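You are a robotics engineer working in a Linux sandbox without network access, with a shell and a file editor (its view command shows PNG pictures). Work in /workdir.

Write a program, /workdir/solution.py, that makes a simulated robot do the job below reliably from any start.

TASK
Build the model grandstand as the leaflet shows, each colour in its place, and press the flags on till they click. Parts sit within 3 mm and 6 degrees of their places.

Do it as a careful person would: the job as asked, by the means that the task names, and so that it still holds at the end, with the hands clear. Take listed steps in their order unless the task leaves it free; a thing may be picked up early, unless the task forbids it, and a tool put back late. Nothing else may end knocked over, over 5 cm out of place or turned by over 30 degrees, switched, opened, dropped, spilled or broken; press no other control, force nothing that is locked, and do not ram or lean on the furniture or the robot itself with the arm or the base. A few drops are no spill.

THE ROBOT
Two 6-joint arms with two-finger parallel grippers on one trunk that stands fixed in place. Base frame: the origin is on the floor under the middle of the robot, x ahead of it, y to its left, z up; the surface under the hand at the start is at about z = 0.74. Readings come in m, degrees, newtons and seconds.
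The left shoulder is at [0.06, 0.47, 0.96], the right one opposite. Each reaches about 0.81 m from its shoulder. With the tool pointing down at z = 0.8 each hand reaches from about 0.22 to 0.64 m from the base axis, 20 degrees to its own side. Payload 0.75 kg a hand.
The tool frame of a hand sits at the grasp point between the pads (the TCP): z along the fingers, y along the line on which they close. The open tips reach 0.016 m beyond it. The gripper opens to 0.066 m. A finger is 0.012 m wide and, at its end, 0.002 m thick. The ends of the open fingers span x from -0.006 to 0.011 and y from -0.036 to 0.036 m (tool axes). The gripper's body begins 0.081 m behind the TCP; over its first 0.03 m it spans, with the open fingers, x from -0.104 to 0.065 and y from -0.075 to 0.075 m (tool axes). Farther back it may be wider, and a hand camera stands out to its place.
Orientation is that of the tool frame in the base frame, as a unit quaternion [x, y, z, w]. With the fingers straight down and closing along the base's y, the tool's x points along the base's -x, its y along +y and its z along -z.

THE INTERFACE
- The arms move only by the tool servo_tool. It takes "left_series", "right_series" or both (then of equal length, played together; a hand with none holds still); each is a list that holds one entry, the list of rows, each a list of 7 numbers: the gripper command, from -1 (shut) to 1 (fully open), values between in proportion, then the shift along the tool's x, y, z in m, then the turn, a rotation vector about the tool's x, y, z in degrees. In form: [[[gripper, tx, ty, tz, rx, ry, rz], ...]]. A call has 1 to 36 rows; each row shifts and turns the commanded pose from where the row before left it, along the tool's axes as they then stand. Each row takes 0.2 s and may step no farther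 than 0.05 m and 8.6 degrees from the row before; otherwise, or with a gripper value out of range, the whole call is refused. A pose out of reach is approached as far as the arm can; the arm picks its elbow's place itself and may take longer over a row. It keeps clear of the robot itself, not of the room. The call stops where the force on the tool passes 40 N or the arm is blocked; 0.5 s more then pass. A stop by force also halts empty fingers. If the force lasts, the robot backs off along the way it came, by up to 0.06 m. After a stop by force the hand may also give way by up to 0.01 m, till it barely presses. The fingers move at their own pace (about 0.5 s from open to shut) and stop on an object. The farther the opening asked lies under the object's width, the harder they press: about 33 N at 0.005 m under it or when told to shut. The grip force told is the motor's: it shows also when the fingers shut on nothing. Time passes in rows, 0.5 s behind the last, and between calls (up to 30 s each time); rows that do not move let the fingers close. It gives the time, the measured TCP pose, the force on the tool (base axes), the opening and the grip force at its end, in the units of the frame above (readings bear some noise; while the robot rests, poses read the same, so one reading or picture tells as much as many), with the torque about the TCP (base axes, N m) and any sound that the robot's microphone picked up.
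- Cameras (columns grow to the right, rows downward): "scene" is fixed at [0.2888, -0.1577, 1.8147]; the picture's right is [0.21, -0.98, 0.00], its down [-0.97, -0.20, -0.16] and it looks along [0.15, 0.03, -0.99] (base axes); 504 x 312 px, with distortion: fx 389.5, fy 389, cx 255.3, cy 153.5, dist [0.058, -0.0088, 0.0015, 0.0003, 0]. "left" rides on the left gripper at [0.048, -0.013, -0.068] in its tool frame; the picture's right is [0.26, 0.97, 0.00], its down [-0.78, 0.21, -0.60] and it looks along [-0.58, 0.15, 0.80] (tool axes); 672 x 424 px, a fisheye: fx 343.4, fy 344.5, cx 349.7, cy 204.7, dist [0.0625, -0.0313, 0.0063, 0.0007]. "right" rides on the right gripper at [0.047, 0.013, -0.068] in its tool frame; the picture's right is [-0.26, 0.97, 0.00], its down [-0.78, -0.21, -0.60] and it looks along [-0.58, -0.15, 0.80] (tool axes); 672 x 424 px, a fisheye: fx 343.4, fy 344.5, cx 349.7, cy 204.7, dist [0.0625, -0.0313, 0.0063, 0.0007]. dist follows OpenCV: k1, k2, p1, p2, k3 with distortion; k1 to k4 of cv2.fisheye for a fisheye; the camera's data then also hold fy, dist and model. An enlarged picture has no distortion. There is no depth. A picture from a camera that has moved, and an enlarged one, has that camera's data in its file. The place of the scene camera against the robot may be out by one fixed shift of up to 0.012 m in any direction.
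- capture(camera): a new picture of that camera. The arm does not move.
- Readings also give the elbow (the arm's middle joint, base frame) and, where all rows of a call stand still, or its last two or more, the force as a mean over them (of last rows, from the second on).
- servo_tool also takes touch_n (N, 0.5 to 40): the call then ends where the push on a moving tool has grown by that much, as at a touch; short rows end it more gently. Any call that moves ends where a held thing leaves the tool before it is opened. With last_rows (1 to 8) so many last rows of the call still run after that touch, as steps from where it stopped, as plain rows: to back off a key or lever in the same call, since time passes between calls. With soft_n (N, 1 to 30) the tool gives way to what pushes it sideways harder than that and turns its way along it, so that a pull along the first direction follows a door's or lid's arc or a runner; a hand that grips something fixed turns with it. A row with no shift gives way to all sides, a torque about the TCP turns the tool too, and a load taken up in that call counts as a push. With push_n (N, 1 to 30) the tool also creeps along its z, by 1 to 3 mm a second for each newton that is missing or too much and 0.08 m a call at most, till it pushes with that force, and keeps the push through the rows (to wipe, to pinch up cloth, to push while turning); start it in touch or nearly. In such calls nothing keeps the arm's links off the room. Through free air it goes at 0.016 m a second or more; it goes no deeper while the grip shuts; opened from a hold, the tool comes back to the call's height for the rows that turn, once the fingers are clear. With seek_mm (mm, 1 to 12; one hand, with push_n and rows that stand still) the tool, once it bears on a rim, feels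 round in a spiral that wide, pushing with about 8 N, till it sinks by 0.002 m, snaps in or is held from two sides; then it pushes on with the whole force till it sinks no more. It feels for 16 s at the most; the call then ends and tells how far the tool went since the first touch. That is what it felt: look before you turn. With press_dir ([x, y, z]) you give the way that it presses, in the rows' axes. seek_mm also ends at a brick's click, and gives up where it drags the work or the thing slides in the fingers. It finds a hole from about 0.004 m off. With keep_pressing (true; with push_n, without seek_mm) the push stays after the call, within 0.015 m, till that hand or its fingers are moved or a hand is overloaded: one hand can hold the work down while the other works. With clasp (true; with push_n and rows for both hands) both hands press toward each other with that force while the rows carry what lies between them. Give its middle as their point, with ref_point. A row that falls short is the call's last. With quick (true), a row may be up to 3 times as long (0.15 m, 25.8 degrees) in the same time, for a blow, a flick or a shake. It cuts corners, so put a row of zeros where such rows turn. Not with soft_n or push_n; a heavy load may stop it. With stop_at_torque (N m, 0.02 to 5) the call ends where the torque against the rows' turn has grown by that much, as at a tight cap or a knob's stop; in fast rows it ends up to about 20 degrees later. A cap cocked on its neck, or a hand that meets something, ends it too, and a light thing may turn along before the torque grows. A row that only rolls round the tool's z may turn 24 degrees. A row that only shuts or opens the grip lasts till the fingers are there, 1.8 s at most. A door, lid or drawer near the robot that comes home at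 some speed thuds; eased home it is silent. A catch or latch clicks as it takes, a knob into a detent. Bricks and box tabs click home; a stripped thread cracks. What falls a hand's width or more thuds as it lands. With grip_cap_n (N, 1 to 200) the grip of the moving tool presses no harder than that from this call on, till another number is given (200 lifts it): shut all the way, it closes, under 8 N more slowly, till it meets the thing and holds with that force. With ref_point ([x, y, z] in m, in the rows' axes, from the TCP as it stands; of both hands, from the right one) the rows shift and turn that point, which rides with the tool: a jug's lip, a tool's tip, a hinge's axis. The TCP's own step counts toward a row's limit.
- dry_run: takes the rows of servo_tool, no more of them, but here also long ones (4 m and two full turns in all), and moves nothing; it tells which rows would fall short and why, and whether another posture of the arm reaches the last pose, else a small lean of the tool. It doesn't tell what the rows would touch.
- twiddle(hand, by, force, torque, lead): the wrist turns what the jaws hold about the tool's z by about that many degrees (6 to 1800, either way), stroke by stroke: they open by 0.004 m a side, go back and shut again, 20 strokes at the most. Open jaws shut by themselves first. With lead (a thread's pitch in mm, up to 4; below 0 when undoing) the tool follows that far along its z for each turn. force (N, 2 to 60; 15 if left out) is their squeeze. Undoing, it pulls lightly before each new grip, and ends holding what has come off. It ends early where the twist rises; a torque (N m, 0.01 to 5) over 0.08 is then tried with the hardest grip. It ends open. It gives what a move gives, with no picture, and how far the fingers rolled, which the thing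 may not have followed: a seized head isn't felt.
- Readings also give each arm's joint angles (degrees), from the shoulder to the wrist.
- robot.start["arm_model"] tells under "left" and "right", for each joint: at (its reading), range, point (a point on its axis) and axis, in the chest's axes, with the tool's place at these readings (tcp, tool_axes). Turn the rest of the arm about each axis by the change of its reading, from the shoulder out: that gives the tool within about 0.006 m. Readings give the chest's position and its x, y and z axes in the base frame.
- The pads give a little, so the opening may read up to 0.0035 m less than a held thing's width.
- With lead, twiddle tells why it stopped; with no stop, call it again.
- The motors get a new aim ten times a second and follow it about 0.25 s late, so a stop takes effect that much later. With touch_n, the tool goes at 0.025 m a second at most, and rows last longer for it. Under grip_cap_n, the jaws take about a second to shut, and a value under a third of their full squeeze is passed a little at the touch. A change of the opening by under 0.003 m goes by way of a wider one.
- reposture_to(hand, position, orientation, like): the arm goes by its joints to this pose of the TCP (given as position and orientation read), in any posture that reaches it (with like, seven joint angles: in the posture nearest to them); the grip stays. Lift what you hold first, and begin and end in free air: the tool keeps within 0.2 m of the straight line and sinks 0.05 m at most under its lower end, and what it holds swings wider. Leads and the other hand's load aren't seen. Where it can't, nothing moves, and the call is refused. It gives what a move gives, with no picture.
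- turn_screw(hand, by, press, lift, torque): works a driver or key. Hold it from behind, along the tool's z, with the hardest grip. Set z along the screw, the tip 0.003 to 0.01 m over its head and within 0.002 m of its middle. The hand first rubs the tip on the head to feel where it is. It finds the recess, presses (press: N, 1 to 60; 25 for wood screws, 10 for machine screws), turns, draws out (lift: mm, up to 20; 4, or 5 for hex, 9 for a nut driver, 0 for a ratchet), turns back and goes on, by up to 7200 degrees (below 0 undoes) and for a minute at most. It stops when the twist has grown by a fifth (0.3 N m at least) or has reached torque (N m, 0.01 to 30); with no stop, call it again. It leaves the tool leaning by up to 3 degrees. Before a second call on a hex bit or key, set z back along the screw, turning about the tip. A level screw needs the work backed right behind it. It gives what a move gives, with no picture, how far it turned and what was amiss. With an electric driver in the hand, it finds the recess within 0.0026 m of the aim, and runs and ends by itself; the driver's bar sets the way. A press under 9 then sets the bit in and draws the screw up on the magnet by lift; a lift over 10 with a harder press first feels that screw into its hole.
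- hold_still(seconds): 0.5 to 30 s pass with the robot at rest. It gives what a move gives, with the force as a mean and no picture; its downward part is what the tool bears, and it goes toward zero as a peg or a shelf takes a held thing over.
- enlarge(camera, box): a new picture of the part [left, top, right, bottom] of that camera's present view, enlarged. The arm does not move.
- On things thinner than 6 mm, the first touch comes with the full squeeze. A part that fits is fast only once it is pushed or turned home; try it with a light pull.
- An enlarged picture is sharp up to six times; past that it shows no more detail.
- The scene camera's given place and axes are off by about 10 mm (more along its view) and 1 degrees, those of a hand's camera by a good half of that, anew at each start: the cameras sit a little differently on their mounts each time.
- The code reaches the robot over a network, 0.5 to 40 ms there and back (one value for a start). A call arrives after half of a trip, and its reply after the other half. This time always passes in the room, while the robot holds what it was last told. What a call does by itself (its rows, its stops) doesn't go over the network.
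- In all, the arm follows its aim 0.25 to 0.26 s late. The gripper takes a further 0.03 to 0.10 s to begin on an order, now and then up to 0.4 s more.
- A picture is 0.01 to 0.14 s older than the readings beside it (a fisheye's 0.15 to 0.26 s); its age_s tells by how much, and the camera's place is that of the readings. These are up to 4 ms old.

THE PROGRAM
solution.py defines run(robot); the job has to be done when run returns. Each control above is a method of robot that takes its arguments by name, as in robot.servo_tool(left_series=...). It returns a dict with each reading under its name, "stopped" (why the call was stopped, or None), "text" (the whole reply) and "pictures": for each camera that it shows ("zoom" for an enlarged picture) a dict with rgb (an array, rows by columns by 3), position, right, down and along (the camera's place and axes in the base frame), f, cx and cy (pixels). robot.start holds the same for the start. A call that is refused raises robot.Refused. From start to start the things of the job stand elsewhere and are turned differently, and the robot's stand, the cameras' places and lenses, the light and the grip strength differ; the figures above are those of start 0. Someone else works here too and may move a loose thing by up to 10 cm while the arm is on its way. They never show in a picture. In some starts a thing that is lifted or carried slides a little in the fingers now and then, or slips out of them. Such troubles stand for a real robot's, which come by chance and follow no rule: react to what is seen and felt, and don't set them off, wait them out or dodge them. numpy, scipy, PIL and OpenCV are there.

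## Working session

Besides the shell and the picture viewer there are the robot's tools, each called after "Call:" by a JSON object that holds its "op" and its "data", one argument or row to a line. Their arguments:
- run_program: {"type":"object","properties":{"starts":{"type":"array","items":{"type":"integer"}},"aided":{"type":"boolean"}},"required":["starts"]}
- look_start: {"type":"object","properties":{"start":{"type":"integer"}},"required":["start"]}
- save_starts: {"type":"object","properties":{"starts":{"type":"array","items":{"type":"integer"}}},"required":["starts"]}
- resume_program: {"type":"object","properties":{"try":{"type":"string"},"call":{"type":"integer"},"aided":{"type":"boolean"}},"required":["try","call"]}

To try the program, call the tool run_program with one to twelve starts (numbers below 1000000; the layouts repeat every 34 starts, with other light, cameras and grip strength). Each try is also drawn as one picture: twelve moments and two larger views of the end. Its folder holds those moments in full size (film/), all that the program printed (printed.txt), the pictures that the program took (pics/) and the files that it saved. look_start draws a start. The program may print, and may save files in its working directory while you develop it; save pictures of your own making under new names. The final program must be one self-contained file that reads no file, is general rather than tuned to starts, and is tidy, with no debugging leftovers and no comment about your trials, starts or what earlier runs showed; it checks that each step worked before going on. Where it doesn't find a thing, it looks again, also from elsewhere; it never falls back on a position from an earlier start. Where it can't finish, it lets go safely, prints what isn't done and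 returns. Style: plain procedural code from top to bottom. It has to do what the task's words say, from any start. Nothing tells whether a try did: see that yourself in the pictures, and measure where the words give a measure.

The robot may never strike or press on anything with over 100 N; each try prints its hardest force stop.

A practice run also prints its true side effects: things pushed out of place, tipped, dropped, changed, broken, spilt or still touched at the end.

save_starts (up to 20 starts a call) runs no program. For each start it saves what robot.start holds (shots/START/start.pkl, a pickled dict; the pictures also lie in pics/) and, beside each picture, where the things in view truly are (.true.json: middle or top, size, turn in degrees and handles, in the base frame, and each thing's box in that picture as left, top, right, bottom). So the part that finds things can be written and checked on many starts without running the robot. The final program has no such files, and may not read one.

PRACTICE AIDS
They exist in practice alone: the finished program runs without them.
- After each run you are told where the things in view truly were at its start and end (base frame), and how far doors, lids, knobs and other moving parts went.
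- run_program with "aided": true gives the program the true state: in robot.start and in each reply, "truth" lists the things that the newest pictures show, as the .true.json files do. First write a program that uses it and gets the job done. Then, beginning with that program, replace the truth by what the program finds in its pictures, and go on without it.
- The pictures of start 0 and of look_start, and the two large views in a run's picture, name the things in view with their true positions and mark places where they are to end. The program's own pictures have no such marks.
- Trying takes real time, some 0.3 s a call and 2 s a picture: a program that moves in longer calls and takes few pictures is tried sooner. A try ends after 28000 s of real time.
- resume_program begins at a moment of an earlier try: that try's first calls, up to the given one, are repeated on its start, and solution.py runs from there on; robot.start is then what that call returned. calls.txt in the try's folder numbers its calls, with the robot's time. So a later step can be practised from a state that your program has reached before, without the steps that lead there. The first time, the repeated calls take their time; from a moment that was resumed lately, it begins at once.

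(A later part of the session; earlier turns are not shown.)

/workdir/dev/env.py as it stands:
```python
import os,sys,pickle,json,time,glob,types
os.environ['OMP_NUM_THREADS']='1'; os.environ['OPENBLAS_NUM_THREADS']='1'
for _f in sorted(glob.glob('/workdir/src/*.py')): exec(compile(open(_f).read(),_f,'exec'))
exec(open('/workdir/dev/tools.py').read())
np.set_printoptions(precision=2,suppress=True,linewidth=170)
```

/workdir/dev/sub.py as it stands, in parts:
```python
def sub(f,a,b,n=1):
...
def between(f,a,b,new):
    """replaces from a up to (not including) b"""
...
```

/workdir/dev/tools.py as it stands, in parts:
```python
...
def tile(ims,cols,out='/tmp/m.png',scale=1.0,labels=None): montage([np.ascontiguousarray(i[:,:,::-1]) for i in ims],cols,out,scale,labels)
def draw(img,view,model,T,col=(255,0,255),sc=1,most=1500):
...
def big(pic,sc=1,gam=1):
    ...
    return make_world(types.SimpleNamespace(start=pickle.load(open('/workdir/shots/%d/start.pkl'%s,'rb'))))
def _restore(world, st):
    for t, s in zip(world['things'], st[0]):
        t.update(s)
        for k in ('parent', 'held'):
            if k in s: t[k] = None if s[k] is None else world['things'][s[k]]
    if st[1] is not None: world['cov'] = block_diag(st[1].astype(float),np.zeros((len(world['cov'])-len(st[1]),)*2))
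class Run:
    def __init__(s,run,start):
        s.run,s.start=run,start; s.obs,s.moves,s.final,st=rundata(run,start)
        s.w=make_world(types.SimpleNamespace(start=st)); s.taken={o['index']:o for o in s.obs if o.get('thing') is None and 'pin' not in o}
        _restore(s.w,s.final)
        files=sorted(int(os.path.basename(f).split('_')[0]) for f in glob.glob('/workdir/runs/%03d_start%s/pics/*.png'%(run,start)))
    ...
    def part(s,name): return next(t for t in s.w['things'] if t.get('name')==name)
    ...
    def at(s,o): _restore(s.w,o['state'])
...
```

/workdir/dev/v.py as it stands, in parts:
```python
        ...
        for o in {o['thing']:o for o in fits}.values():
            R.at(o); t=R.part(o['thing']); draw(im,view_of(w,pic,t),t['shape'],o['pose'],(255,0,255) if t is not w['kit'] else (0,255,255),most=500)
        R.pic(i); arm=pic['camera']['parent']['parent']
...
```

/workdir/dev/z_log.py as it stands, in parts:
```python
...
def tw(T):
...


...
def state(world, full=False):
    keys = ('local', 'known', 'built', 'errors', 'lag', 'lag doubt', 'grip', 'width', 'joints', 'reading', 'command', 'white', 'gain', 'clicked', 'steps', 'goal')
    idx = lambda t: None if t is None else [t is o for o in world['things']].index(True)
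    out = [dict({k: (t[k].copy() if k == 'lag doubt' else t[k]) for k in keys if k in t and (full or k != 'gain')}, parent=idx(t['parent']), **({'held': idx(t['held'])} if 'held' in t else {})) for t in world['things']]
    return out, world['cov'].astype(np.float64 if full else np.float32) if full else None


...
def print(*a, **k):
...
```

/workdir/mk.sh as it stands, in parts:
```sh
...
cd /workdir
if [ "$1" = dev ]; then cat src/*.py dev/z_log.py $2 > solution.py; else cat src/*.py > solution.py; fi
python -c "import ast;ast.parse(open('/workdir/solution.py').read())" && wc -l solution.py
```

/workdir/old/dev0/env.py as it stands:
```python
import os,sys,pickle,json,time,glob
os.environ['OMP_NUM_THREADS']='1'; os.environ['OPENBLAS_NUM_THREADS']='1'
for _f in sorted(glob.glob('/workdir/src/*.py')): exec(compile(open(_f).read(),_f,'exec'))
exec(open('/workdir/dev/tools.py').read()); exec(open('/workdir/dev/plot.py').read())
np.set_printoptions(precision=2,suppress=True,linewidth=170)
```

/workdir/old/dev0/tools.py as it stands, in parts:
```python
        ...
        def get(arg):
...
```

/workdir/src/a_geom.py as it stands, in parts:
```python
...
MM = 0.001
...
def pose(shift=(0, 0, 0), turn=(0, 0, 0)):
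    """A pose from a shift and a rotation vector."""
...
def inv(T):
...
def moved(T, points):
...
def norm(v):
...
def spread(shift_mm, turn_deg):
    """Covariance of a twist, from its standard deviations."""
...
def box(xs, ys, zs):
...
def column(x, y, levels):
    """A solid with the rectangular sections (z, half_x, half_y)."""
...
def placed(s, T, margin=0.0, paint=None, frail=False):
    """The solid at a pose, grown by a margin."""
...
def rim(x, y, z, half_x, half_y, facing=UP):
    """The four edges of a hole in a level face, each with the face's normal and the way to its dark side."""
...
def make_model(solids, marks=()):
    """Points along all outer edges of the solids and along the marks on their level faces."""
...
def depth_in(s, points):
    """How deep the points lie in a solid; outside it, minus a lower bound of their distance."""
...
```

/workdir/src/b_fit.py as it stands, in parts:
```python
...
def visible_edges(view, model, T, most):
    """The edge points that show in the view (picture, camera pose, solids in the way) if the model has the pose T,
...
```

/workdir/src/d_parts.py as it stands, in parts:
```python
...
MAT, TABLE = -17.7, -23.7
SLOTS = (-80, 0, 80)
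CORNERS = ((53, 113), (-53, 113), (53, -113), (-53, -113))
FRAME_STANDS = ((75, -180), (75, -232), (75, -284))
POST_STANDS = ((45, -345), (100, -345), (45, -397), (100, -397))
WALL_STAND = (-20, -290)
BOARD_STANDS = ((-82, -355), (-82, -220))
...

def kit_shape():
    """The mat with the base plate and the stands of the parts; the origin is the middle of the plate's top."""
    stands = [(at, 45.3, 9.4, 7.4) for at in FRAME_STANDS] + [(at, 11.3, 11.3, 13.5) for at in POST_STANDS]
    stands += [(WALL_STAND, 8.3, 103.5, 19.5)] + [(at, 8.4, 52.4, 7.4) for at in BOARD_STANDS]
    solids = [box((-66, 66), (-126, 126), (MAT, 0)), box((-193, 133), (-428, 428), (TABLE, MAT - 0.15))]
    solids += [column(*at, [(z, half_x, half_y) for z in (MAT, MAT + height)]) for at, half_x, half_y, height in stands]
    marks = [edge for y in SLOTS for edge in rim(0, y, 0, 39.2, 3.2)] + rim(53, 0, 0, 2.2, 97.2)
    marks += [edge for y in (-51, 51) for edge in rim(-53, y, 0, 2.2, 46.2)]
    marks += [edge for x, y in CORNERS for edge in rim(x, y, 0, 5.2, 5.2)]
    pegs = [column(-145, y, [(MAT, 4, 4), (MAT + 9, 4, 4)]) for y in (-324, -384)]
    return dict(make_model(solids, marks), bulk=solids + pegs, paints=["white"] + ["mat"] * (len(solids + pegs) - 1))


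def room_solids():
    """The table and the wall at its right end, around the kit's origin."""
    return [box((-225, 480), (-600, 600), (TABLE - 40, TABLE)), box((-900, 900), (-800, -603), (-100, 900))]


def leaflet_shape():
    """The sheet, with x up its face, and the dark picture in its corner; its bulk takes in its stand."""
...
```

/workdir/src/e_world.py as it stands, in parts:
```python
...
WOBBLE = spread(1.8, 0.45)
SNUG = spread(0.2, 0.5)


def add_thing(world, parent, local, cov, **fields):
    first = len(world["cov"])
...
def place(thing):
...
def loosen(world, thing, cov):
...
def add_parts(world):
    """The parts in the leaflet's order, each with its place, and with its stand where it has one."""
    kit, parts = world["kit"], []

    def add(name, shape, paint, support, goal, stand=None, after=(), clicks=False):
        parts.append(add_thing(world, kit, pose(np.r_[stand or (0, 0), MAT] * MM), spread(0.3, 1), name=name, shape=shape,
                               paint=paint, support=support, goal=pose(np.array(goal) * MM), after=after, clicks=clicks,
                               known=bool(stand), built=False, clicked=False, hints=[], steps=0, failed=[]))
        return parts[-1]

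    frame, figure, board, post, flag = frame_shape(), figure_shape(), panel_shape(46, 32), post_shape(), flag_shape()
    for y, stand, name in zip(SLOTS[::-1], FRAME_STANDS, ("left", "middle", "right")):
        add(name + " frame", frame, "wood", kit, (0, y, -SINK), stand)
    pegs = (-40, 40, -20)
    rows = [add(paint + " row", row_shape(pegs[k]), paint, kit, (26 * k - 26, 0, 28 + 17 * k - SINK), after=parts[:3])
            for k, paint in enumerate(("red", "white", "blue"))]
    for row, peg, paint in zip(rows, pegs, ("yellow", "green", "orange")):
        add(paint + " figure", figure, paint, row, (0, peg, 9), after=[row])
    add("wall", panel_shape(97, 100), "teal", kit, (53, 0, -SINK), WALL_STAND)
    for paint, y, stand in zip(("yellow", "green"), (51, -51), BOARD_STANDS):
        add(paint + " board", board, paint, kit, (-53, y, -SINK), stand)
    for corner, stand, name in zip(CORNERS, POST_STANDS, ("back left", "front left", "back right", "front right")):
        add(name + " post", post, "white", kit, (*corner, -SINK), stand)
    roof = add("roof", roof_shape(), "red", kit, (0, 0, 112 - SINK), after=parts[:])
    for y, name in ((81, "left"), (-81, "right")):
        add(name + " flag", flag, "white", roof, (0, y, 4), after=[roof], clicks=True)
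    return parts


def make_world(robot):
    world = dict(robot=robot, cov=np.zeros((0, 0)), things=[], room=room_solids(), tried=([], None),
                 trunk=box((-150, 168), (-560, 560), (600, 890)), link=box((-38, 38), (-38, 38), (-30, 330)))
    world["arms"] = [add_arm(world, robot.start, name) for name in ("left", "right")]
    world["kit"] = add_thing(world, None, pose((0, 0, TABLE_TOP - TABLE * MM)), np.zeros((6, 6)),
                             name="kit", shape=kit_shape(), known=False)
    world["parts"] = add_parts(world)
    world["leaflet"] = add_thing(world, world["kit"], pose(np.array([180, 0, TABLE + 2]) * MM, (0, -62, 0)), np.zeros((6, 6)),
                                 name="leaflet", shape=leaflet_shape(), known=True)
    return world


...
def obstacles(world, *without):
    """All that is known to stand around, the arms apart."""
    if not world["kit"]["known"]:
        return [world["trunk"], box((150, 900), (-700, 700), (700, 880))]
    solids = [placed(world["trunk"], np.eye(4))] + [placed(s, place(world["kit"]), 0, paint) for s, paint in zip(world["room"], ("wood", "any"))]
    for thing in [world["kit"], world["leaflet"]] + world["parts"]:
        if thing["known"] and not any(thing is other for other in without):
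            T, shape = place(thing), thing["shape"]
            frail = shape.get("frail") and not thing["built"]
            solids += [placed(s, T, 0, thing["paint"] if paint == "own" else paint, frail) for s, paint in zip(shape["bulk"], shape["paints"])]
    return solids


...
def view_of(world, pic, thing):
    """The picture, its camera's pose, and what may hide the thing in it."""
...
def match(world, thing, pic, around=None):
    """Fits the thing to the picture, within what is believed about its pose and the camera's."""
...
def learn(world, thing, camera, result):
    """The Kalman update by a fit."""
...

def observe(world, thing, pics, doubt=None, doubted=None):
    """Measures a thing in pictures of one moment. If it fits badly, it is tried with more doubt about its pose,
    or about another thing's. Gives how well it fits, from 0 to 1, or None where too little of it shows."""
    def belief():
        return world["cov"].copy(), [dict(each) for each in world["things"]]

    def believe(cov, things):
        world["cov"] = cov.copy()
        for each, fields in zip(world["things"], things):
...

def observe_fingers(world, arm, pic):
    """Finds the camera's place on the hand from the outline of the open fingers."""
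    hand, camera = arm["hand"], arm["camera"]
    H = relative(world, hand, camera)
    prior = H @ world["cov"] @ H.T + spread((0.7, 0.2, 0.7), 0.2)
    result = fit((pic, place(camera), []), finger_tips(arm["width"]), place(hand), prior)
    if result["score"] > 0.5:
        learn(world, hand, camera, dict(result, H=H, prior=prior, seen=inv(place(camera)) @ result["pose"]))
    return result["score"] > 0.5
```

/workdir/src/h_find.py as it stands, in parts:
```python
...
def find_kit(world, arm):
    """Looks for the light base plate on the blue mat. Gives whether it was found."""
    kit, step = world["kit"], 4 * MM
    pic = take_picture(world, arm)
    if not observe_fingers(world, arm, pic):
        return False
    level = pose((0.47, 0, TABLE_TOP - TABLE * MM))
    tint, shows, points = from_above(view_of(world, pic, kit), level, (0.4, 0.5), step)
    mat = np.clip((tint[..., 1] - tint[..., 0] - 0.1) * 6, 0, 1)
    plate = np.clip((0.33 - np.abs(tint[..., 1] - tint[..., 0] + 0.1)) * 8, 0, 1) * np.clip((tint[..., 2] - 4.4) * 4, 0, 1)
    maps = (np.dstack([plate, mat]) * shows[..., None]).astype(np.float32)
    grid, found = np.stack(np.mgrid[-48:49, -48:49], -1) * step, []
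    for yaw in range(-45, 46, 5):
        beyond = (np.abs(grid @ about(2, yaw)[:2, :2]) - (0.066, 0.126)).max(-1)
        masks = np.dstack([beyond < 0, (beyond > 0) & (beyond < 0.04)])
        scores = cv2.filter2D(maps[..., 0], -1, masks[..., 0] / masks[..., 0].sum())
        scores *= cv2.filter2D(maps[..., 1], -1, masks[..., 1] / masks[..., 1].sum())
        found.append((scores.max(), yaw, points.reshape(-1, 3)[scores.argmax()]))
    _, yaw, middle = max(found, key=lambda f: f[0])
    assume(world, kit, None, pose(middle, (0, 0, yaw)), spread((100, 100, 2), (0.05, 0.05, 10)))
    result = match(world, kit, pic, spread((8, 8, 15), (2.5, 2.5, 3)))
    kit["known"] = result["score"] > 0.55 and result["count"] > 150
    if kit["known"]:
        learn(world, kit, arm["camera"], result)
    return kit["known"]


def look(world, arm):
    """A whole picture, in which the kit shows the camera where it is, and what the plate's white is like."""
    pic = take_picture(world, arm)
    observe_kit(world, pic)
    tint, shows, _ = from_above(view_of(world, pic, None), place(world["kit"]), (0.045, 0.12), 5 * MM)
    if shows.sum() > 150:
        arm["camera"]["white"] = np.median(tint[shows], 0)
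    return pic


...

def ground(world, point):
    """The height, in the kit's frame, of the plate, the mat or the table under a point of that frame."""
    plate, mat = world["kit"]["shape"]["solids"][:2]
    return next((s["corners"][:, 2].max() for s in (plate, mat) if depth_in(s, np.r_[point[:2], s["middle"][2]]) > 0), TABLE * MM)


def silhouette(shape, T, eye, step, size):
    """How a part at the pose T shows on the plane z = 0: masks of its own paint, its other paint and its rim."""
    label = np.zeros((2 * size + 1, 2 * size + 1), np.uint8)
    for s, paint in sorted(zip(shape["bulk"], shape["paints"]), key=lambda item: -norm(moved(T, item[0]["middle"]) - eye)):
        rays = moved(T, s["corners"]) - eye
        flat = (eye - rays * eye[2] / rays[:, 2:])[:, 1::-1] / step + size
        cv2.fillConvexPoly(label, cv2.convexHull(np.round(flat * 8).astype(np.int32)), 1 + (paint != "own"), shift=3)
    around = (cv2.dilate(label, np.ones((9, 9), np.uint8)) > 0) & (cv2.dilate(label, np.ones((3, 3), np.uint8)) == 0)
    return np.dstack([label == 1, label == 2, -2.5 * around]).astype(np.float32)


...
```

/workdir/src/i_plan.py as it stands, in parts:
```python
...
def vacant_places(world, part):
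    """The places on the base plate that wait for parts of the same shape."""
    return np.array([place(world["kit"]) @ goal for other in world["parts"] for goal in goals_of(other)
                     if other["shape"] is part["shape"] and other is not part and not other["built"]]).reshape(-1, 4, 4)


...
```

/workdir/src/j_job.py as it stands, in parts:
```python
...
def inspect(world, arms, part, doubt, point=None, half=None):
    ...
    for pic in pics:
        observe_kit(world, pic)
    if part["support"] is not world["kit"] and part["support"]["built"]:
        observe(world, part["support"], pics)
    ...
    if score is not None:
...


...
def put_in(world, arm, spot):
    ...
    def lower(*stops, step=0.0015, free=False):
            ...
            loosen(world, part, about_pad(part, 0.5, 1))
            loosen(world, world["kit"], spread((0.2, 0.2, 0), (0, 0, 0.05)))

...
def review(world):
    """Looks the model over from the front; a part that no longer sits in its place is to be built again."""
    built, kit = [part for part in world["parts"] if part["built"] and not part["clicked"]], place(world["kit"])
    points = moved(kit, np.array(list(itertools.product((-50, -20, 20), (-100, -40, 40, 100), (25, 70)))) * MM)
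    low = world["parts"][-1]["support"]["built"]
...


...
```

```bash
cd /workdir && cp -r src /tmp/src_024 && python - <<'E'
exec(open('/workdir/dev/sub.py').read())
between('src/d_parts.py','def kit_shape():','def room_solids','''def kit_shape():
    """The mat with the stands of the parts; the origin is where the middle of the base plate's top is at first."""
    stands = [(at, 45.3, 9.4, 7.4) for at in FRAME_STANDS] + [(at, 11.3, 11.3, 13.5) for at in POST_STANDS]
    stands += [(WALL_STAND, 8.3, 103.5, 19.5)] + [(at, 8.4, 52.4, 7.4) for at in BOARD_STANDS]
    solids = [box((-193, 133), (-428, 428), (TABLE, MAT - 0.15))]
    solids += [column(*at, [(z, half_x, half_y) for z in (MAT, MAT + height)]) for at, half_x, half_y, height in stands]
    pegs = [column(-145, y, [(MAT, 4, 4), (MAT + 9, 4, 4)]) for y in (-324, -384)]
    return dict(make_model(solids), bulk=solids + pegs, paints=["mat"] * len(solids + pegs))


def plate_shape():
    solids = [box((-66, 66), (-126, 126), (MAT, 0))]
    marks = [edge for y in SLOTS for edge in rim(0, y, 0, 39.2, 3.2)] + rim(53, 0, 0, 2.2, 97.2)
    marks += [edge for y in (-51, 51) for edge in rim(-53, y, 0, 2.2, 46.2)]
    marks += [edge for x, y in CORNERS for edge in rim(x, y, 0, 5.2, 5.2)]
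    return dict(make_model(solids, marks), bulk=solids, paints=["white"])


''')
f='src/e_world.py'
sub(f,'kit, parts = world["kit"], []','plate, parts = world["plate"], []')
sub(f,'add_thing(world, kit, pose(np.r_[stand','add_thing(world, world["kit"], pose(np.r_[stand')
sub(f,'"wood", kit,','"wood", plate,')
sub(f,'paint, kit, (26','paint, plate, (26')
sub(f,'"teal", kit,','"teal", plate,')
sub(f,'board, paint, kit,','board, paint, plate,')
sub(f,'"white", kit,','"white", plate,')
sub(f,'"red", kit,','"red", plate,')
sub(f,'''    world["parts"] = add_parts(world)
''','''    world["plate"] = add_thing(world, world["kit"], np.eye(4), CREEP, name="base plate", shape=plate_shape(), known=True)
    world["parts"] = add_parts(world)
''')
sub(f,'SNUG = spread(0.2, 0.5)\n','SNUG = spread(0.2, 0.5)\nCREEP = spread((0.2, 0.2, 0), (0, 0, 0.05))\nSLIDE = spread((7, 7, 0), (0, 0, 3))\n')
sub(f,'[world["kit"], world["leaflet"]] + world["parts"]','[world["kit"], world["plate"], world["leaflet"]] + world["parts"]')
between(f,'def observe(world, thing','def observe_fingers','''def weigh(world, sightings, doubts):
    """Takes in sightings of one moment, each a thing and a picture. If one fits badly, they are tried again with
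    each of the doubts, which are lists of a thing and more spread of its pose. Gives the fits of the best try."""
    def belief():
        return world["cov"].copy(), [dict(each) for each in world["things"]]

    def believe(cov, things):
        world["cov"] = cov.copy()
        for each, fields in zip(world["things"], things):
            each.update(fields)

    def attempt(sightings, handicap):
        results = []
        for thing, pic in sightings:
            result = match(world, thing, pic)
            if result["count"] >= 30:
                results.append(dict(result, thing=thing, pic=pic))
                if result["score"] > 0.4:
                    learn(world, thing, pic["camera"], result)
        weights = np.array([min(result["count"], 200) for result in results])
        merit = weights @ [result["score"] - 0.003 * result["strain"] for result in results] / max(weights.sum(), 1)
        return dict(results=results, merit=merit - handicap, belief=belief())

    before = belief()
    attempts = [attempt(sightings, 0)]
    sightings = [(result["thing"], result["pic"]) for result in attempts[0]["results"]]
    if any(result["score"] < 0.6 or result["strain"] > 25 for result in attempts[0]["results"]):
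        for doubt, order in itertools.product(doubts, itertools.permutations(sightings)):
            believe(*before)
            for thing, cov in doubt:
                loosen(world, thing, cov)
            attempts.append(attempt(order, 0.05 * len(doubt)))
    best = max(attempts[:1] + [each for each in attempts[1:] if each["merit"] > 0.35], key=lambda each: each["merit"])
    believe(*best["belief"])
    return best["results"]


def observe(world, thing, pics, doubt=None):
    """Measures a thing in pictures. Gives how well it fits, from 0 to 1, or None where too little of it shows."""
    results = weigh(world, [(thing, pic) for pic in pics], [] if doubt is None else [[(thing, doubt)]])
    return np.mean([result["score"] for result in results]) if results else None


def observe_kit(world, pic):
    """Measures the base plate and the mat, first the one that shows more, and notes how well the plate fits."""
    plate, hand = world["plate"], (pic["camera"]["parent"], spread(5, 1.2))
    things = sorted((plate, world["kit"]), key=lambda thing: -len(visible_edges(view_of(world, pic, thing), thing["shape"], place(thing), 500)[0]))
    for result in weigh(world, [(thing, pic) for thing in things], [[hand], [hand, (plate, SLIDE)]]):
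        if result["thing"] is plate and result["count"] > 150:
            plate["astray"] = result["score"] < 0.35


''')
sub(f,'shape=plate_shape(), known=True)','shape=plate_shape(),\n                               known=True, astray=False)')
f='src/h_find.py'
sub(f,'''    result = match(world, kit, pic, spread((8, 8, 15), (2.5, 2.5, 3)))
    kit["known"] = result["score"] > 0.55 and result["count"] > 150
    if kit["known"]:
        learn(world, kit, arm["camera"], result)
''','''    result = match(world, world["plate"], pic, spread((8, 8, 15), (2.5, 2.5, 3)))
    kit["known"] = result["score"] > 0.55 and result["count"] > 150
    if kit["known"]:
        learn(world, world["plate"], arm["camera"], result)
''')
sub(f,'view_of(world, pic, None), place(world["kit"]), (0.045','view_of(world, pic, world["plate"]), place(world["plate"]), (0.045')
between(f,'def ground(world, point):','def silhouette','''def ground(world, point):
    """The height, in the kit's frame, of the plate, the mat or the table under a point of that frame."""
    solids = placed(world["plate"]["shape"]["solids"][0], world["plate"]["local"]), world["kit"]["shape"]["solids"][0]
    return next((s["corners"][:, 2].max() for s in solids if depth_in(s, np.r_[point[:2], s["middle"][2]]) > 0), TABLE * MM)


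''')
sub('src/i_plan.py','np.array([place(world["kit"]) @ goal for other','np.array([place(other["support"]) @ goal for other')
f='src/j_job.py'
sub(f,'if part["support"] is not world["kit"] and','if part["support"] is not world["plate"] and')
sub(f,'loosen(world, world["kit"], spread((0.2, 0.2, 0), (0, 0, 0.05)))','loosen(world, world["plate"], CREEP)')
sub(f,'''built, kit = [part for part in world["parts"] if part["built"] and not part["clicked"]], place(world["kit"])
    points = moved(kit, np''','''built = [part for part in world["parts"] if part["built"] and not part["clicked"]]
    points = moved(place(world["plate"]), np''')
sub('dev/tools.py','''def _restore(world, st):
''','''def _restore(world, st):
    if len(st[0])==len(world['things'])-1:
        sh=lambda i: i if i is None or i<7 else i+1
        L=[dict(s,**{k:sh(s[k]) for k in ('parent','held') if k in s}) for s in st[0]]
        for s in L[7:]:
            if s.get('built') and s['parent']==6: s['parent']=7
        L.insert(7,dict(local=np.eye(4),parent=6)); C=st[1]
        if C is not None:
            C=np.insert(np.insert(C.astype(float),[56]*6,0,0),[56]*6,0,1); C[56:62,56:62]=CREEP
        st=L,C
''')
sub('dev/z_log.py',"'steps', 'goal')","'steps', 'goal', 'astray')")
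sub('dev/v.py',"if t is not w['kit'] else","if t is not w['kit'] and t is not w['plate'] else")
E
sed -n '/^def placed/,/^def /p;/^def make_model/,/^def [a-z]*(.*):$/p' src/a_geom.py | head -70; sed -n 1,131p src/f_room.py | sed -n '30,103p'
```

```text
def placed(s, T, margin=0.0, paint=None, frail=False):
    """The solid at a pose, grown by a margin."""
    normals = s["planes"][:, :3] @ T[:3, :3].T
    return dict(corners=moved(T, s["corners"]), middle=moved(T, s["middle"]), radius=s["radius"] + 2 * margin,
                planes=np.c_[normals, s["planes"][:, 3] - normals @ T[:3, 3] - margin], paint=paint, frail=frail)


def skin_of(s, step):
def make_model(solids, marks=()):
    """Points along all outer edges of the solids and along the marks on their level faces."""
    lines = [(a, b, n1, n2, np.zeros(3), i) for i, s in enumerate(solids) for a, b, n1, n2 in s["edges"]]
    lines += [(a, b, facing, facing, dark, -1) for a, b, facing, dark in marks]
    rows = []
    for a, b, n1, n2, dark, owner in lines:
        count = max(1, round(min(norm(b - a) / MM * 1.5, 4 * np.sqrt(norm(b - a) / MM))))
        for t in (np.arange(count) + 0.5) / count:
            rows.append(np.r_[a + t * (b - a), unit(b - a), n1, n2, dark, owner, norm(b - a) / count])
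    rows = np.array(rows)
    keep = np.ones(len(rows), bool)
    for i, s in enumerate(solids):
        others = (rows[:, 15] != i) & (rows[:, 15] >= 0)
        for n in (rows[:, 6:9], rows[:, 9:12]):
            keep &= ~(others & (depth_in(s, rows[:, :3] + n * 0.05 * MM) > -0.01 * MM))
    rows = rows[keep]
    crease = (rows[:, 15] < 0) | (np.sum(rows[:, 6:9] * rows[:, 9:12], 1) < 0.6)
    return dict(solids=solids, at=rows[:, :3], way=rows[:, 3:6], n1=rows[:, 6:9], n2=rows[:, 9:12],
                dark=rows[:, 12:15], length=rows[:, 16], crease=crease)


def depth_in(s, points):
    """How deep the points lie in a solid; outside it, minus a lower bound of their distance."""
    return -(points @ s["planes"][:, :3].T + s["planes"][:, 3]).max(-1)


def first_hits(solids, eye, rays, margin=0.0):
    """How far each unit ray from the eye goes till it meets one of the solids, grown by the margin, and which."""
    far, which = np.full(len(rays), 1e3), np.full(len(rays), -1)
    for k, s in enumerate(solids):
        offset = s["middle"] - eye
        near = np.flatnonzero(offset @ offset - (rays @ offset) ** 2 < (s["radius"] + 2 * abs(margin)) ** 2)
        if len(near):
            start = s["planes"][:, :3] @ eye + s["planes"][:, 3] - margin
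            rate = rays[near] @ s["planes"][:, :3].T
            t = -start / np.where(np.abs(rate) < 1e-9, 1e-9, rate)
            enter = np.maximum(np.where(rate < 0, t, 0).max(1), 0)
            hit = enter < np.minimum(np.where(rate >= 0, t, 1e3).min(1), far[near])
            far[near[hit]], which[near[hit]] = enter[hit], k
    return far, which


def shaded(solids, eye, points, margin=0.0):
            least[near] = np.minimum(least[near], -depth_in(solids[k], cloud[near]).max(1) - pad)
    return least


def surroundings(world, arm, *without):
    """The obstacles and the other arm."""
    other = other_arm(world, arm)
    return obstacles(world, *without) + arm_solids(world, other, place(other["hand"]))


def aimed(position, yaw=0.0, tilt=0.0):
    """The tool pointing down, tilted away from the robot and then turned."""
    return poses(about(2, yaw) @ about(1, 180.0 - tilt), position)


def home(arm):
    return aimed((0.27, np.copysign(0.40, arm["shoulder"][1]), 1.03))


def way_through(arm, stops):
    """Tool poses in small steps of the joints through the stops, and the length of each step."""
    q = joints_for(arm, np.array(stops))[0]
    steps = [q[:1]] + [np.linspace(a, b, int(np.abs(b - a).max() / 1.5) + 3)[1:] for a, b in zip(q, q[1:])]
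    Ts = forward(arm, np.concatenate(steps))[0]
    reach = 0.07 + (2 * arm["held"]["shape"]["radius"] if arm["held"] else 0)
    shifts = np.linalg.norm(np.diff(Ts[:, :3, 3], axis=0), axis=1)
    turns = Rotation.from_matrix(np.swapaxes(Ts[:-1, :3, :3], 1, 2) @ Ts[1:, :3, :3]).magnitude()
    return Ts, np.maximum(shifts + reach * turns, 0.26 * turns)


def quickest(arm, ways, solids):
    """The quickest free one of the ways, at a speed that suits the room along it, as one pose for each row."""
    best, least = None, np.inf
    for Ts, lengths in sorted((way_through(arm, stops) for stops in ways), key=lambda way: way[1].sum()):
        if lengths.sum() / 0.03 > 0.8 * least:
            break
        room = clearance(arm_clouds(arm, Ts, arm["width"], arm["held"]), solids)
        travelled = np.r_[0, np.cumsum(lengths)]
        wanted = np.minimum(room[0] + 0.15 * travelled, room[-1] + 0.15 * (travelled[-1] - travelled)) - 2 * MM
        rows = np.r_[0, np.cumsum(lengths / np.clip(0.8 * np.minimum(room[1:], room[:-1]), 0.005, 0.03))]
        cost = rows[-1] + 15 * max(0, (np.minimum(wanted, 0.015) - room).max() / MM)
        if (room > np.minimum(wanted, 0.007)).all() and cost < least:
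            least, count = cost, int(rows[-1]) + 1
            at = np.interp(np.r_[1:count, count - 0.3, count] / count * rows[-1], rows, np.arange(len(rows)))
            q = joints_for(arm, Ts)[0]
            best = forward(arm, np.transpose([np.interp(at, np.arange(len(q)), joint) for joint in q.T]))[0]
    return best


def route(world, arm, goal, detours=0):
    """A free way to a tool pose, or None. Where the plain ways are blocked, so many random detours are tried."""
    start, solids = place(arm["hand"]), surroundings(world, arm, arm["held"])

    def lifted(T, height, inward):
        return pose(height * (UP + inward * unit((arm["shoulder"] - T[:3, 3]) * (1, 1, 0)))) @ T

    def within_reach(options):
        return [stops for stops in options if all(joints_for(arm, T)[1] > -2 for T in stops)]

    def detour():
        a, b = joints_for(arm, np.array([start, goal]))[0]
        T = forward(arm, a + RANDOM.uniform(size=6) * (b - a) + RANDOM.normal(size=6) * (10, 8, 8, 15, 15, 20))[0]
        return [lifted(T, RANDOM.uniform(0.03, 0.2), RANDOM.uniform(-0.3, 0.7))]

    firsts, lasts = (within_reach([[]] + [[lifted(T, *lift)] for lift in ((0.04, 0), (0.09, 0), (0.09, 0.6), (0.17, 0.4))]
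                                  + [[T @ pose((0, 0, -0.05)), lifted(T @ pose((0, 0, -0.05)), 0.06, 0.3)]]) for T in (start, goal))
    way = quickest(arm, [[start, *first, *middle, *last[::-1], goal]
                         for first in firsts for middle in ([], [home(arm)]) for last in lasts], solids)
    if way is None and detours:
        way = quickest(arm, [[start, *firsts[RANDOM.integers(len(firsts))], *middle, *lasts[RANDOM.integers(len(lasts))][::-1], goal]
                             for middle in within_reach([detour() for _ in range(detours)])], solids)
    return way
```

```bash
cd /workdir && cat > dev/t_plate.py <<'E'
exec(open('/workdir/dev/env.py').read())
run,start=int(sys.argv[1]),int(sys.argv[2]); R=Run(run,start); w=R.w
ids=[o['index'] for o in R.obs if o.get('thing')=='kit']; ids=sorted(set(ids))
ids=[i for i in ids if i in R.taken and i>5][int(sys.argv[3]):int(sys.argv[4]):int(sys.argv[5])]
calls=[]
_m=match
def match(*a,**k):
    r=_m(*a,**k); calls.append((a[1]['name'][:3],round(r['score'],2),r['count'])); return r
_w=weigh; res=[]
def weigh(*a):
    r=_w(*a); res[:]=r; return r
T0=time.time(); n=0; extra=0
for i in ids:
    old=[o for o in R.obs if o.get('thing')=='kit' and o['index']==i]
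    pic=R.pic(i); cam0=place(pic['camera']); calls.clear(); t=time.time()
    observe_kit(w,pic)
    best=max(old,key=lambda o:o['score']); R2=dict(best); 
    seen_new=inv(place(pic['camera']))@place(w['plate']); loc=tw(w['plate']['local']); astray=w['plate']['astray']
    R.at(best); seen_old=inv(place(pic['camera']))@best['pose']
    P=moved(inv(seen_old),[0,0,0.1]); d=norm(moved(seen_new,P)-moved(seen_old,P))*1000
    n+=1; extra+=len(calls)>2
    if len(sys.argv)>6 or d>0.8 or norm(loc[:3])>0.6 or astray: print(i,'old %.2f'%best['score'],[(r['thing']['name'][:3],round(float(r['score']),2),r['count']) for r in res],'fits',len(calls),'d %.1f'%d,np.round(loc[[0,1,5]],1),astray)
    w['plate']['astray']=False
print(n,'pics',extra,'with doubts','%.2f s each'%((time.time()-T0)/n))
E
(python dev/t_plate.py 24 0 0 1000 3 > /tmp/a.txt 2>&1 &  python dev/t_plate.py 24 14 22 60 1 v > /tmp/b.txt 2>&1; wait); tail -25 /tmp/a.txt; cat /tmp/b.txt
```

```text
182 old 0.73 [('kit', 0.78, 481), ('bas', 0.94, 153)] fits 2 d 1.0 [0.5 0.3 0. ] False
237 old 0.69 [] fits 2 d 1.5 [0. 0. 0.] False
292 old 0.66 [] fits 2 d 1.4 [0. 0. 0.] False
352 old 0.78 [('bas', 0.83, 96), ('kit', 0.7, 81)] fits 2 d 4.0 [0.5 0.3 0.1] False
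705 old 0.52 [('bas', 0.77, 87)] fits 4 d 2.8 [ 0. -0. -0.] False
732 old 0.74 [('kit', 0.8, 500), ('bas', 0.73, 142)] fits 2 d 1.0 [0.4 0.3 0. ] False
743 old 0.67 [('kit', 0.8, 476), ('bas', 0.7, 125)] fits 2 d 1.3 [0.5 0.5 0. ] False
747 old 0.71 [('kit', 0.75, 500), ('bas', 0.63, 142)] fits 2 d 0.9 [0.3 0.5 0. ] False
765 old 0.75 [('kit', 0.85, 500), ('bas', 0.74, 88)] fits 2 d 1.0 [0.5 0.3 0. ] False
770 old 0.67 [('bas', 0.77, 153)] fits 2 d 1.9 [0. 0. 0.] False
793 old 0.79 [('kit', 0.95, 264), ('bas', 0.67, 107)] fits 2 d 1.0 [0.5 0.3 0.1] False
868 old 0.65 [('kit', 0.76, 500), ('bas', 0.65, 112)] fits 10 d 3.5 [ 2.7  2.6 -0.1] False
881 old 0.52 [('bas', 0.61, 85)] fits 2 d 5.1 [ 0. -0.  0.] False
919 old 0.52 [('bas', 0.38, 217), ('kit', 0.98, 63)] fits 10 d 1.6 [0. 0. 0.] False
120 pics 6 with doubts 0.15 s each
75 old 0.94 [('bas', 0.94, 197), ('kit', 0.95, 87)] fits 2 d 0.0 [-0.  0.  0.] False
76 old 0.84 [('bas', 0.94, 456), ('kit', 0.72, 353)] fits 2 d 0.0 [ 0.   0.1 -0. ] False
79 old 0.94 [('bas', 0.95, 181), ('kit', 0.97, 83)] fits 2 d 0.0 [-0.1 -0.  -0. ] False
80 old 0.81 [('bas', 0.92, 430), ('kit', 0.7, 335)] fits 2 d 0.0 [-0.2 -0.1 -0. ] False
82 old 0.93 [('bas', 0.95, 221), ('kit', 0.95, 83)] fits 2 d 0.1 [-0.2 -0.1  0. ] False
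83 old 0.69 [('bas', 0.83, 447), ('kit', 0.71, 312)] fits 2 d 0.2 [-0.4 -0.4 -0.1] False
85 old 0.78 [('kit', 0.98, 88), ('bas', 0.95, 253)] fits 10 d 1.1 [-13.2 -10.2  -0.1] False
86 old 0.56 [('bas', 0.84, 443), ('kit', 0.74, 229)] fits 10 d 0.4 [-13.  -10.8  -0.1] False
88 old 0.86 [('bas', 0.93, 336), ('kit', 0.93, 98)] fits 10 d 1.4 [-25.1 -14.   -0.6] False
89 old 0.53 [('bas', 0.74, 351), ('kit', 0.02, 69)] fits 10 d 0.0 [-0. -0.  0.] False
93 old 0.80 [('bas', 0.88, 500), ('kit', 0.61, 64)] fits 10 d 0.3 [ -9.5 -11.7   0.8] False
94 old 0.64 [('bas', 0.81, 415), ('kit', 0.3, 180)] fits 10 d 0.1 [-0.1  0.  -0. ] False
98 old 0.40 [('kit', 0.69, 425), ('bas', 0.89, 500)] fits 10 d 13.4 [-25.1 -14.5  -0.6] False
99 old 0.47 [('bas', 0.8, 447), ('kit', 0.97, 46)] fits 10 d 16.7 [-24.9  -7.6  -0.6] False
102 old 0.64 [('bas', 0.92, 500), ('kit', 0.66, 106)] fits 10 d 4.3 [-24.6 -15.   -0.8] False
103 old 0.34 [('bas', 0.78, 405), ('kit', 0.74, 188)] fits 10 d 18.6 [-25.1 -14.6  -0.7] False
107 old 0.75 [('kit', 0.75, 500)] fits 2 d 0.0 [0. 0. 0.] False
111 old 0.78 [('kit', 0.79, 213)] fits 2 d 0.0 [0. 0. 0.] False
115 old 0.78 [('kit', 0.78, 397)] fits 2 d 0.0 [0. 0. 0.] False
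118 old 0.45 [('bas', 0.3, 292), ('kit', 0.83, 240)] fits 10 d 3.0 [0. 0. 0.] True
119 old 0.31 [('kit', 0.68, 245), ('bas', 0.69, 458)] fits 10 d 26.3 [-24.9 -12.3  -0.7] False
122 old 0.43 [('kit', 0.81, 204), ('bas', 0.89, 284)] fits 10 d 30.5 [-25.6 -14.9  -0.6] False
123 old 0.32 [('bas', 0.32, 383), ('kit', 0.73, 352)] fits 10 d 1.3 [0. 0. 0.] True
126 old 0.40 [('bas', 0.19, 331), ('kit', 0.77, 206)] fits 10 d 0.7 [0. 0. 0.] True
127 old 0.35 [('bas', 0.91, 435), ('kit', 0.54, 500)] fits 10 d 28.6 [-25.  -15.2  -0.7] False
129 old 0.43 [('bas', 0.19, 308), ('kit', 0.78, 219)] fits 10 d 1.7 [0. 0. 0.] True
130 old 0.37 [('kit', 0.68, 423), ('bas', 0.71, 432)] fits 10 d 27.3 [-24.7 -14.2  -0.8] False
132 old 0.42 [('bas', 0.19, 307), ('kit', 0.76, 220)] fits 10 d 1.2 [0. 0. 0.] True
133 old 0.37 [('kit', 0.68, 439), ('bas', 0.71, 432)] fits 10 d 27.4 [-24.7 -14.2  -0.8] False
135 old 0.43 [('bas', 0.2, 304), ('kit', 0.78, 211)] fits 10 d 0.5 [0. 0. 0.] True
136 old 0.37 [('kit', 0.67, 441), ('bas', 0.9, 430)] fits 10 d 28.2 [-25.  -15.   -0.7] False
140 old 0.44 [('bas', 0.23, 305), ('kit', 0.81, 227)] fits 10 d 4.2 [0. 0. 0.] True
141 old 0.37 [('kit', 0.69, 416), ('bas', 0.91, 460)] fits 10 d 28.4 [-25.  -15.   -0.6] False
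144 old 0.43 [('bas', 0.19, 304), ('kit', 0.76, 216)] fits 10 d 1.1 [0. 0. 0.] True
145 old 0.34 [('kit', 0.68, 422), ('bas', 0.9, 429)] fits 10 d 29.9 [-25.  -15.   -0.6] False
147 old 0.42 [('bas', 0.2, 301), ('kit', 0.77, 214)] fits 10 d 0.9 [0. 0. 0.] True
148 old 0.37 [('bas', 0.71, 434), ('kit', 0.54, 483)] fits 10 d 27.5 [-24.4 -14.3  -0.8] False
150 old 0.41 [('bas', 0.2, 317), ('kit', 0.76, 206)] fits 10 d 1.1 [0. 0. 0.] True
38 pics 29 with doubts 0.58 s each
```

```bash
cd /workdir && (python dev/t_plate.py 24 0 290 1000 1 > /tmp/a.txt 2>&1 &  python dev/t_plate.py 24 6 0 1000 2 > /tmp/b.txt 2>&1; wait); cat /tmp/a.txt | cut -c1-120; echo; grep -E "fits (10|4|6)|pics|True" /tmp/b.txt | cut -c1-120
```

```text
760 old 0.70 [('kit', 0.74, 500), ('bas', 0.75, 102)] fits 2 d 1.1 [0.4 0.5 0. ] False
765 old 0.75 [('kit', 0.85, 500), ('bas', 0.74, 88)] fits 2 d 1.0 [0.5 0.3 0. ] False
766 old 0.57 [('bas', 0.64, 331), ('kit', 0.87, 113)] fits 2 d 0.4 [0.4 0.5 0. ] False
770 old 0.67 [('bas', 0.78, 153)] fits 2 d 1.9 [0. 0. 0.] False
786 old 0.74 [('kit', 0.87, 383), ('bas', 0.56, 139)] fits 10 d 1.0 [0.4 0.3 0. ] False
790 old 0.75 [('kit', 0.96, 266), ('bas', 0.58, 129)] fits 10 d 1.0 [0.4 0.3 0.1] False
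793 old 0.79 [('kit', 0.95, 264), ('bas', 0.67, 107)] fits 2 d 1.0 [0.5 0.3 0.1] False
796 old 0.79 [('kit', 0.96, 260), ('bas', 0.64, 107)] fits 2 d 0.9 [0.5 0.3 0.1] False
801 old 0.80 [('kit', 0.95, 270), ('bas', 0.65, 106)] fits 2 d 0.9 [0.5 0.3 0.1] False
881 old 0.52 [('bas', 0.64, 67)] fits 2 d 3.1 [ 0. -0.  0.] False
897 old 0.78 [('bas', 0.94, 64), ('kit', 0.75, 52)] fits 2 d 3.3 [0.2 0.6 0.1] False
919 old 0.52 [('bas', 0.39, 214), ('kit', 0.98, 63)] fits 10 d 1.5 [0. 0. 0.] False
68 pics 11 with doubts 0.22 s each

576 old 0.60 [('bas', 0.75, 97), ('kit', 0.97, 41)] fits 10 d 4.3 [-0.2  0.   0. ] False
579 old 0.59 [('bas', 0.71, 103), ('kit', 0.97, 41)] fits 10 d 4.8 [-0.2 -0.   0. ] False
955 old 0.70 [('kit', 0.79, 500), ('bas', 0.32, 284)] fits 10 d 0.0 [0. 0. 0.] True
973 old 0.60 [('kit', 0.75, 194), ('bas', 0.4, 150)] fits 10 d 1.1 [-0. -0.  0.] False
1008 old 0.51 [('bas', 0.5, 171), ('kit', 0.97, 31)] fits 10 d 3.1 [ 0.2 -0.   0. ] False
1034 old 0.65 [('kit', 0.59, 229)] fits 4 d 12.0 [0. 0. 0.] False
1037 old 0.60 [('kit', 0.6, 224)] fits 4 d 3.3 [0. 0. 0.] False
220 pics 32 with doubts 0.21 s each
```

```bash
cd /workdir && cat > dev/t_show.py <<'E'
exec(open('/workdir/dev/env.py').read())
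ims=[]
for a in sys.argv[1:]:
    run,start,i=map(int,a.split('/')); R=Run(run,start); w=R.w
    pic=R.pic(i); im=big(pic,1).copy()
    for t in (w['kit'],w['plate']): draw(im,view_of(w,pic,t),t['shape'],place(t),(255,0,255),most=500)
    observe_kit(w,pic)
    for t in (w['kit'],w['plate']): draw(im,view_of(w,pic,t),t['shape'],place(t),(0,255,255),most=500)
    if im.shape[0]!=672: im=np.vstack([im,np.zeros((672-im.shape[0],672,3),np.uint8)])
    cv2.putText(im,a,(5,20),0,0.7,(255,255,0),2); ims.append(im)
tile(ims,2,scale=0.9)
E
python dev/t_show.py 24/6/955 24/6/1034 24/0/919 24/6/576
```

```text
(no output)
```

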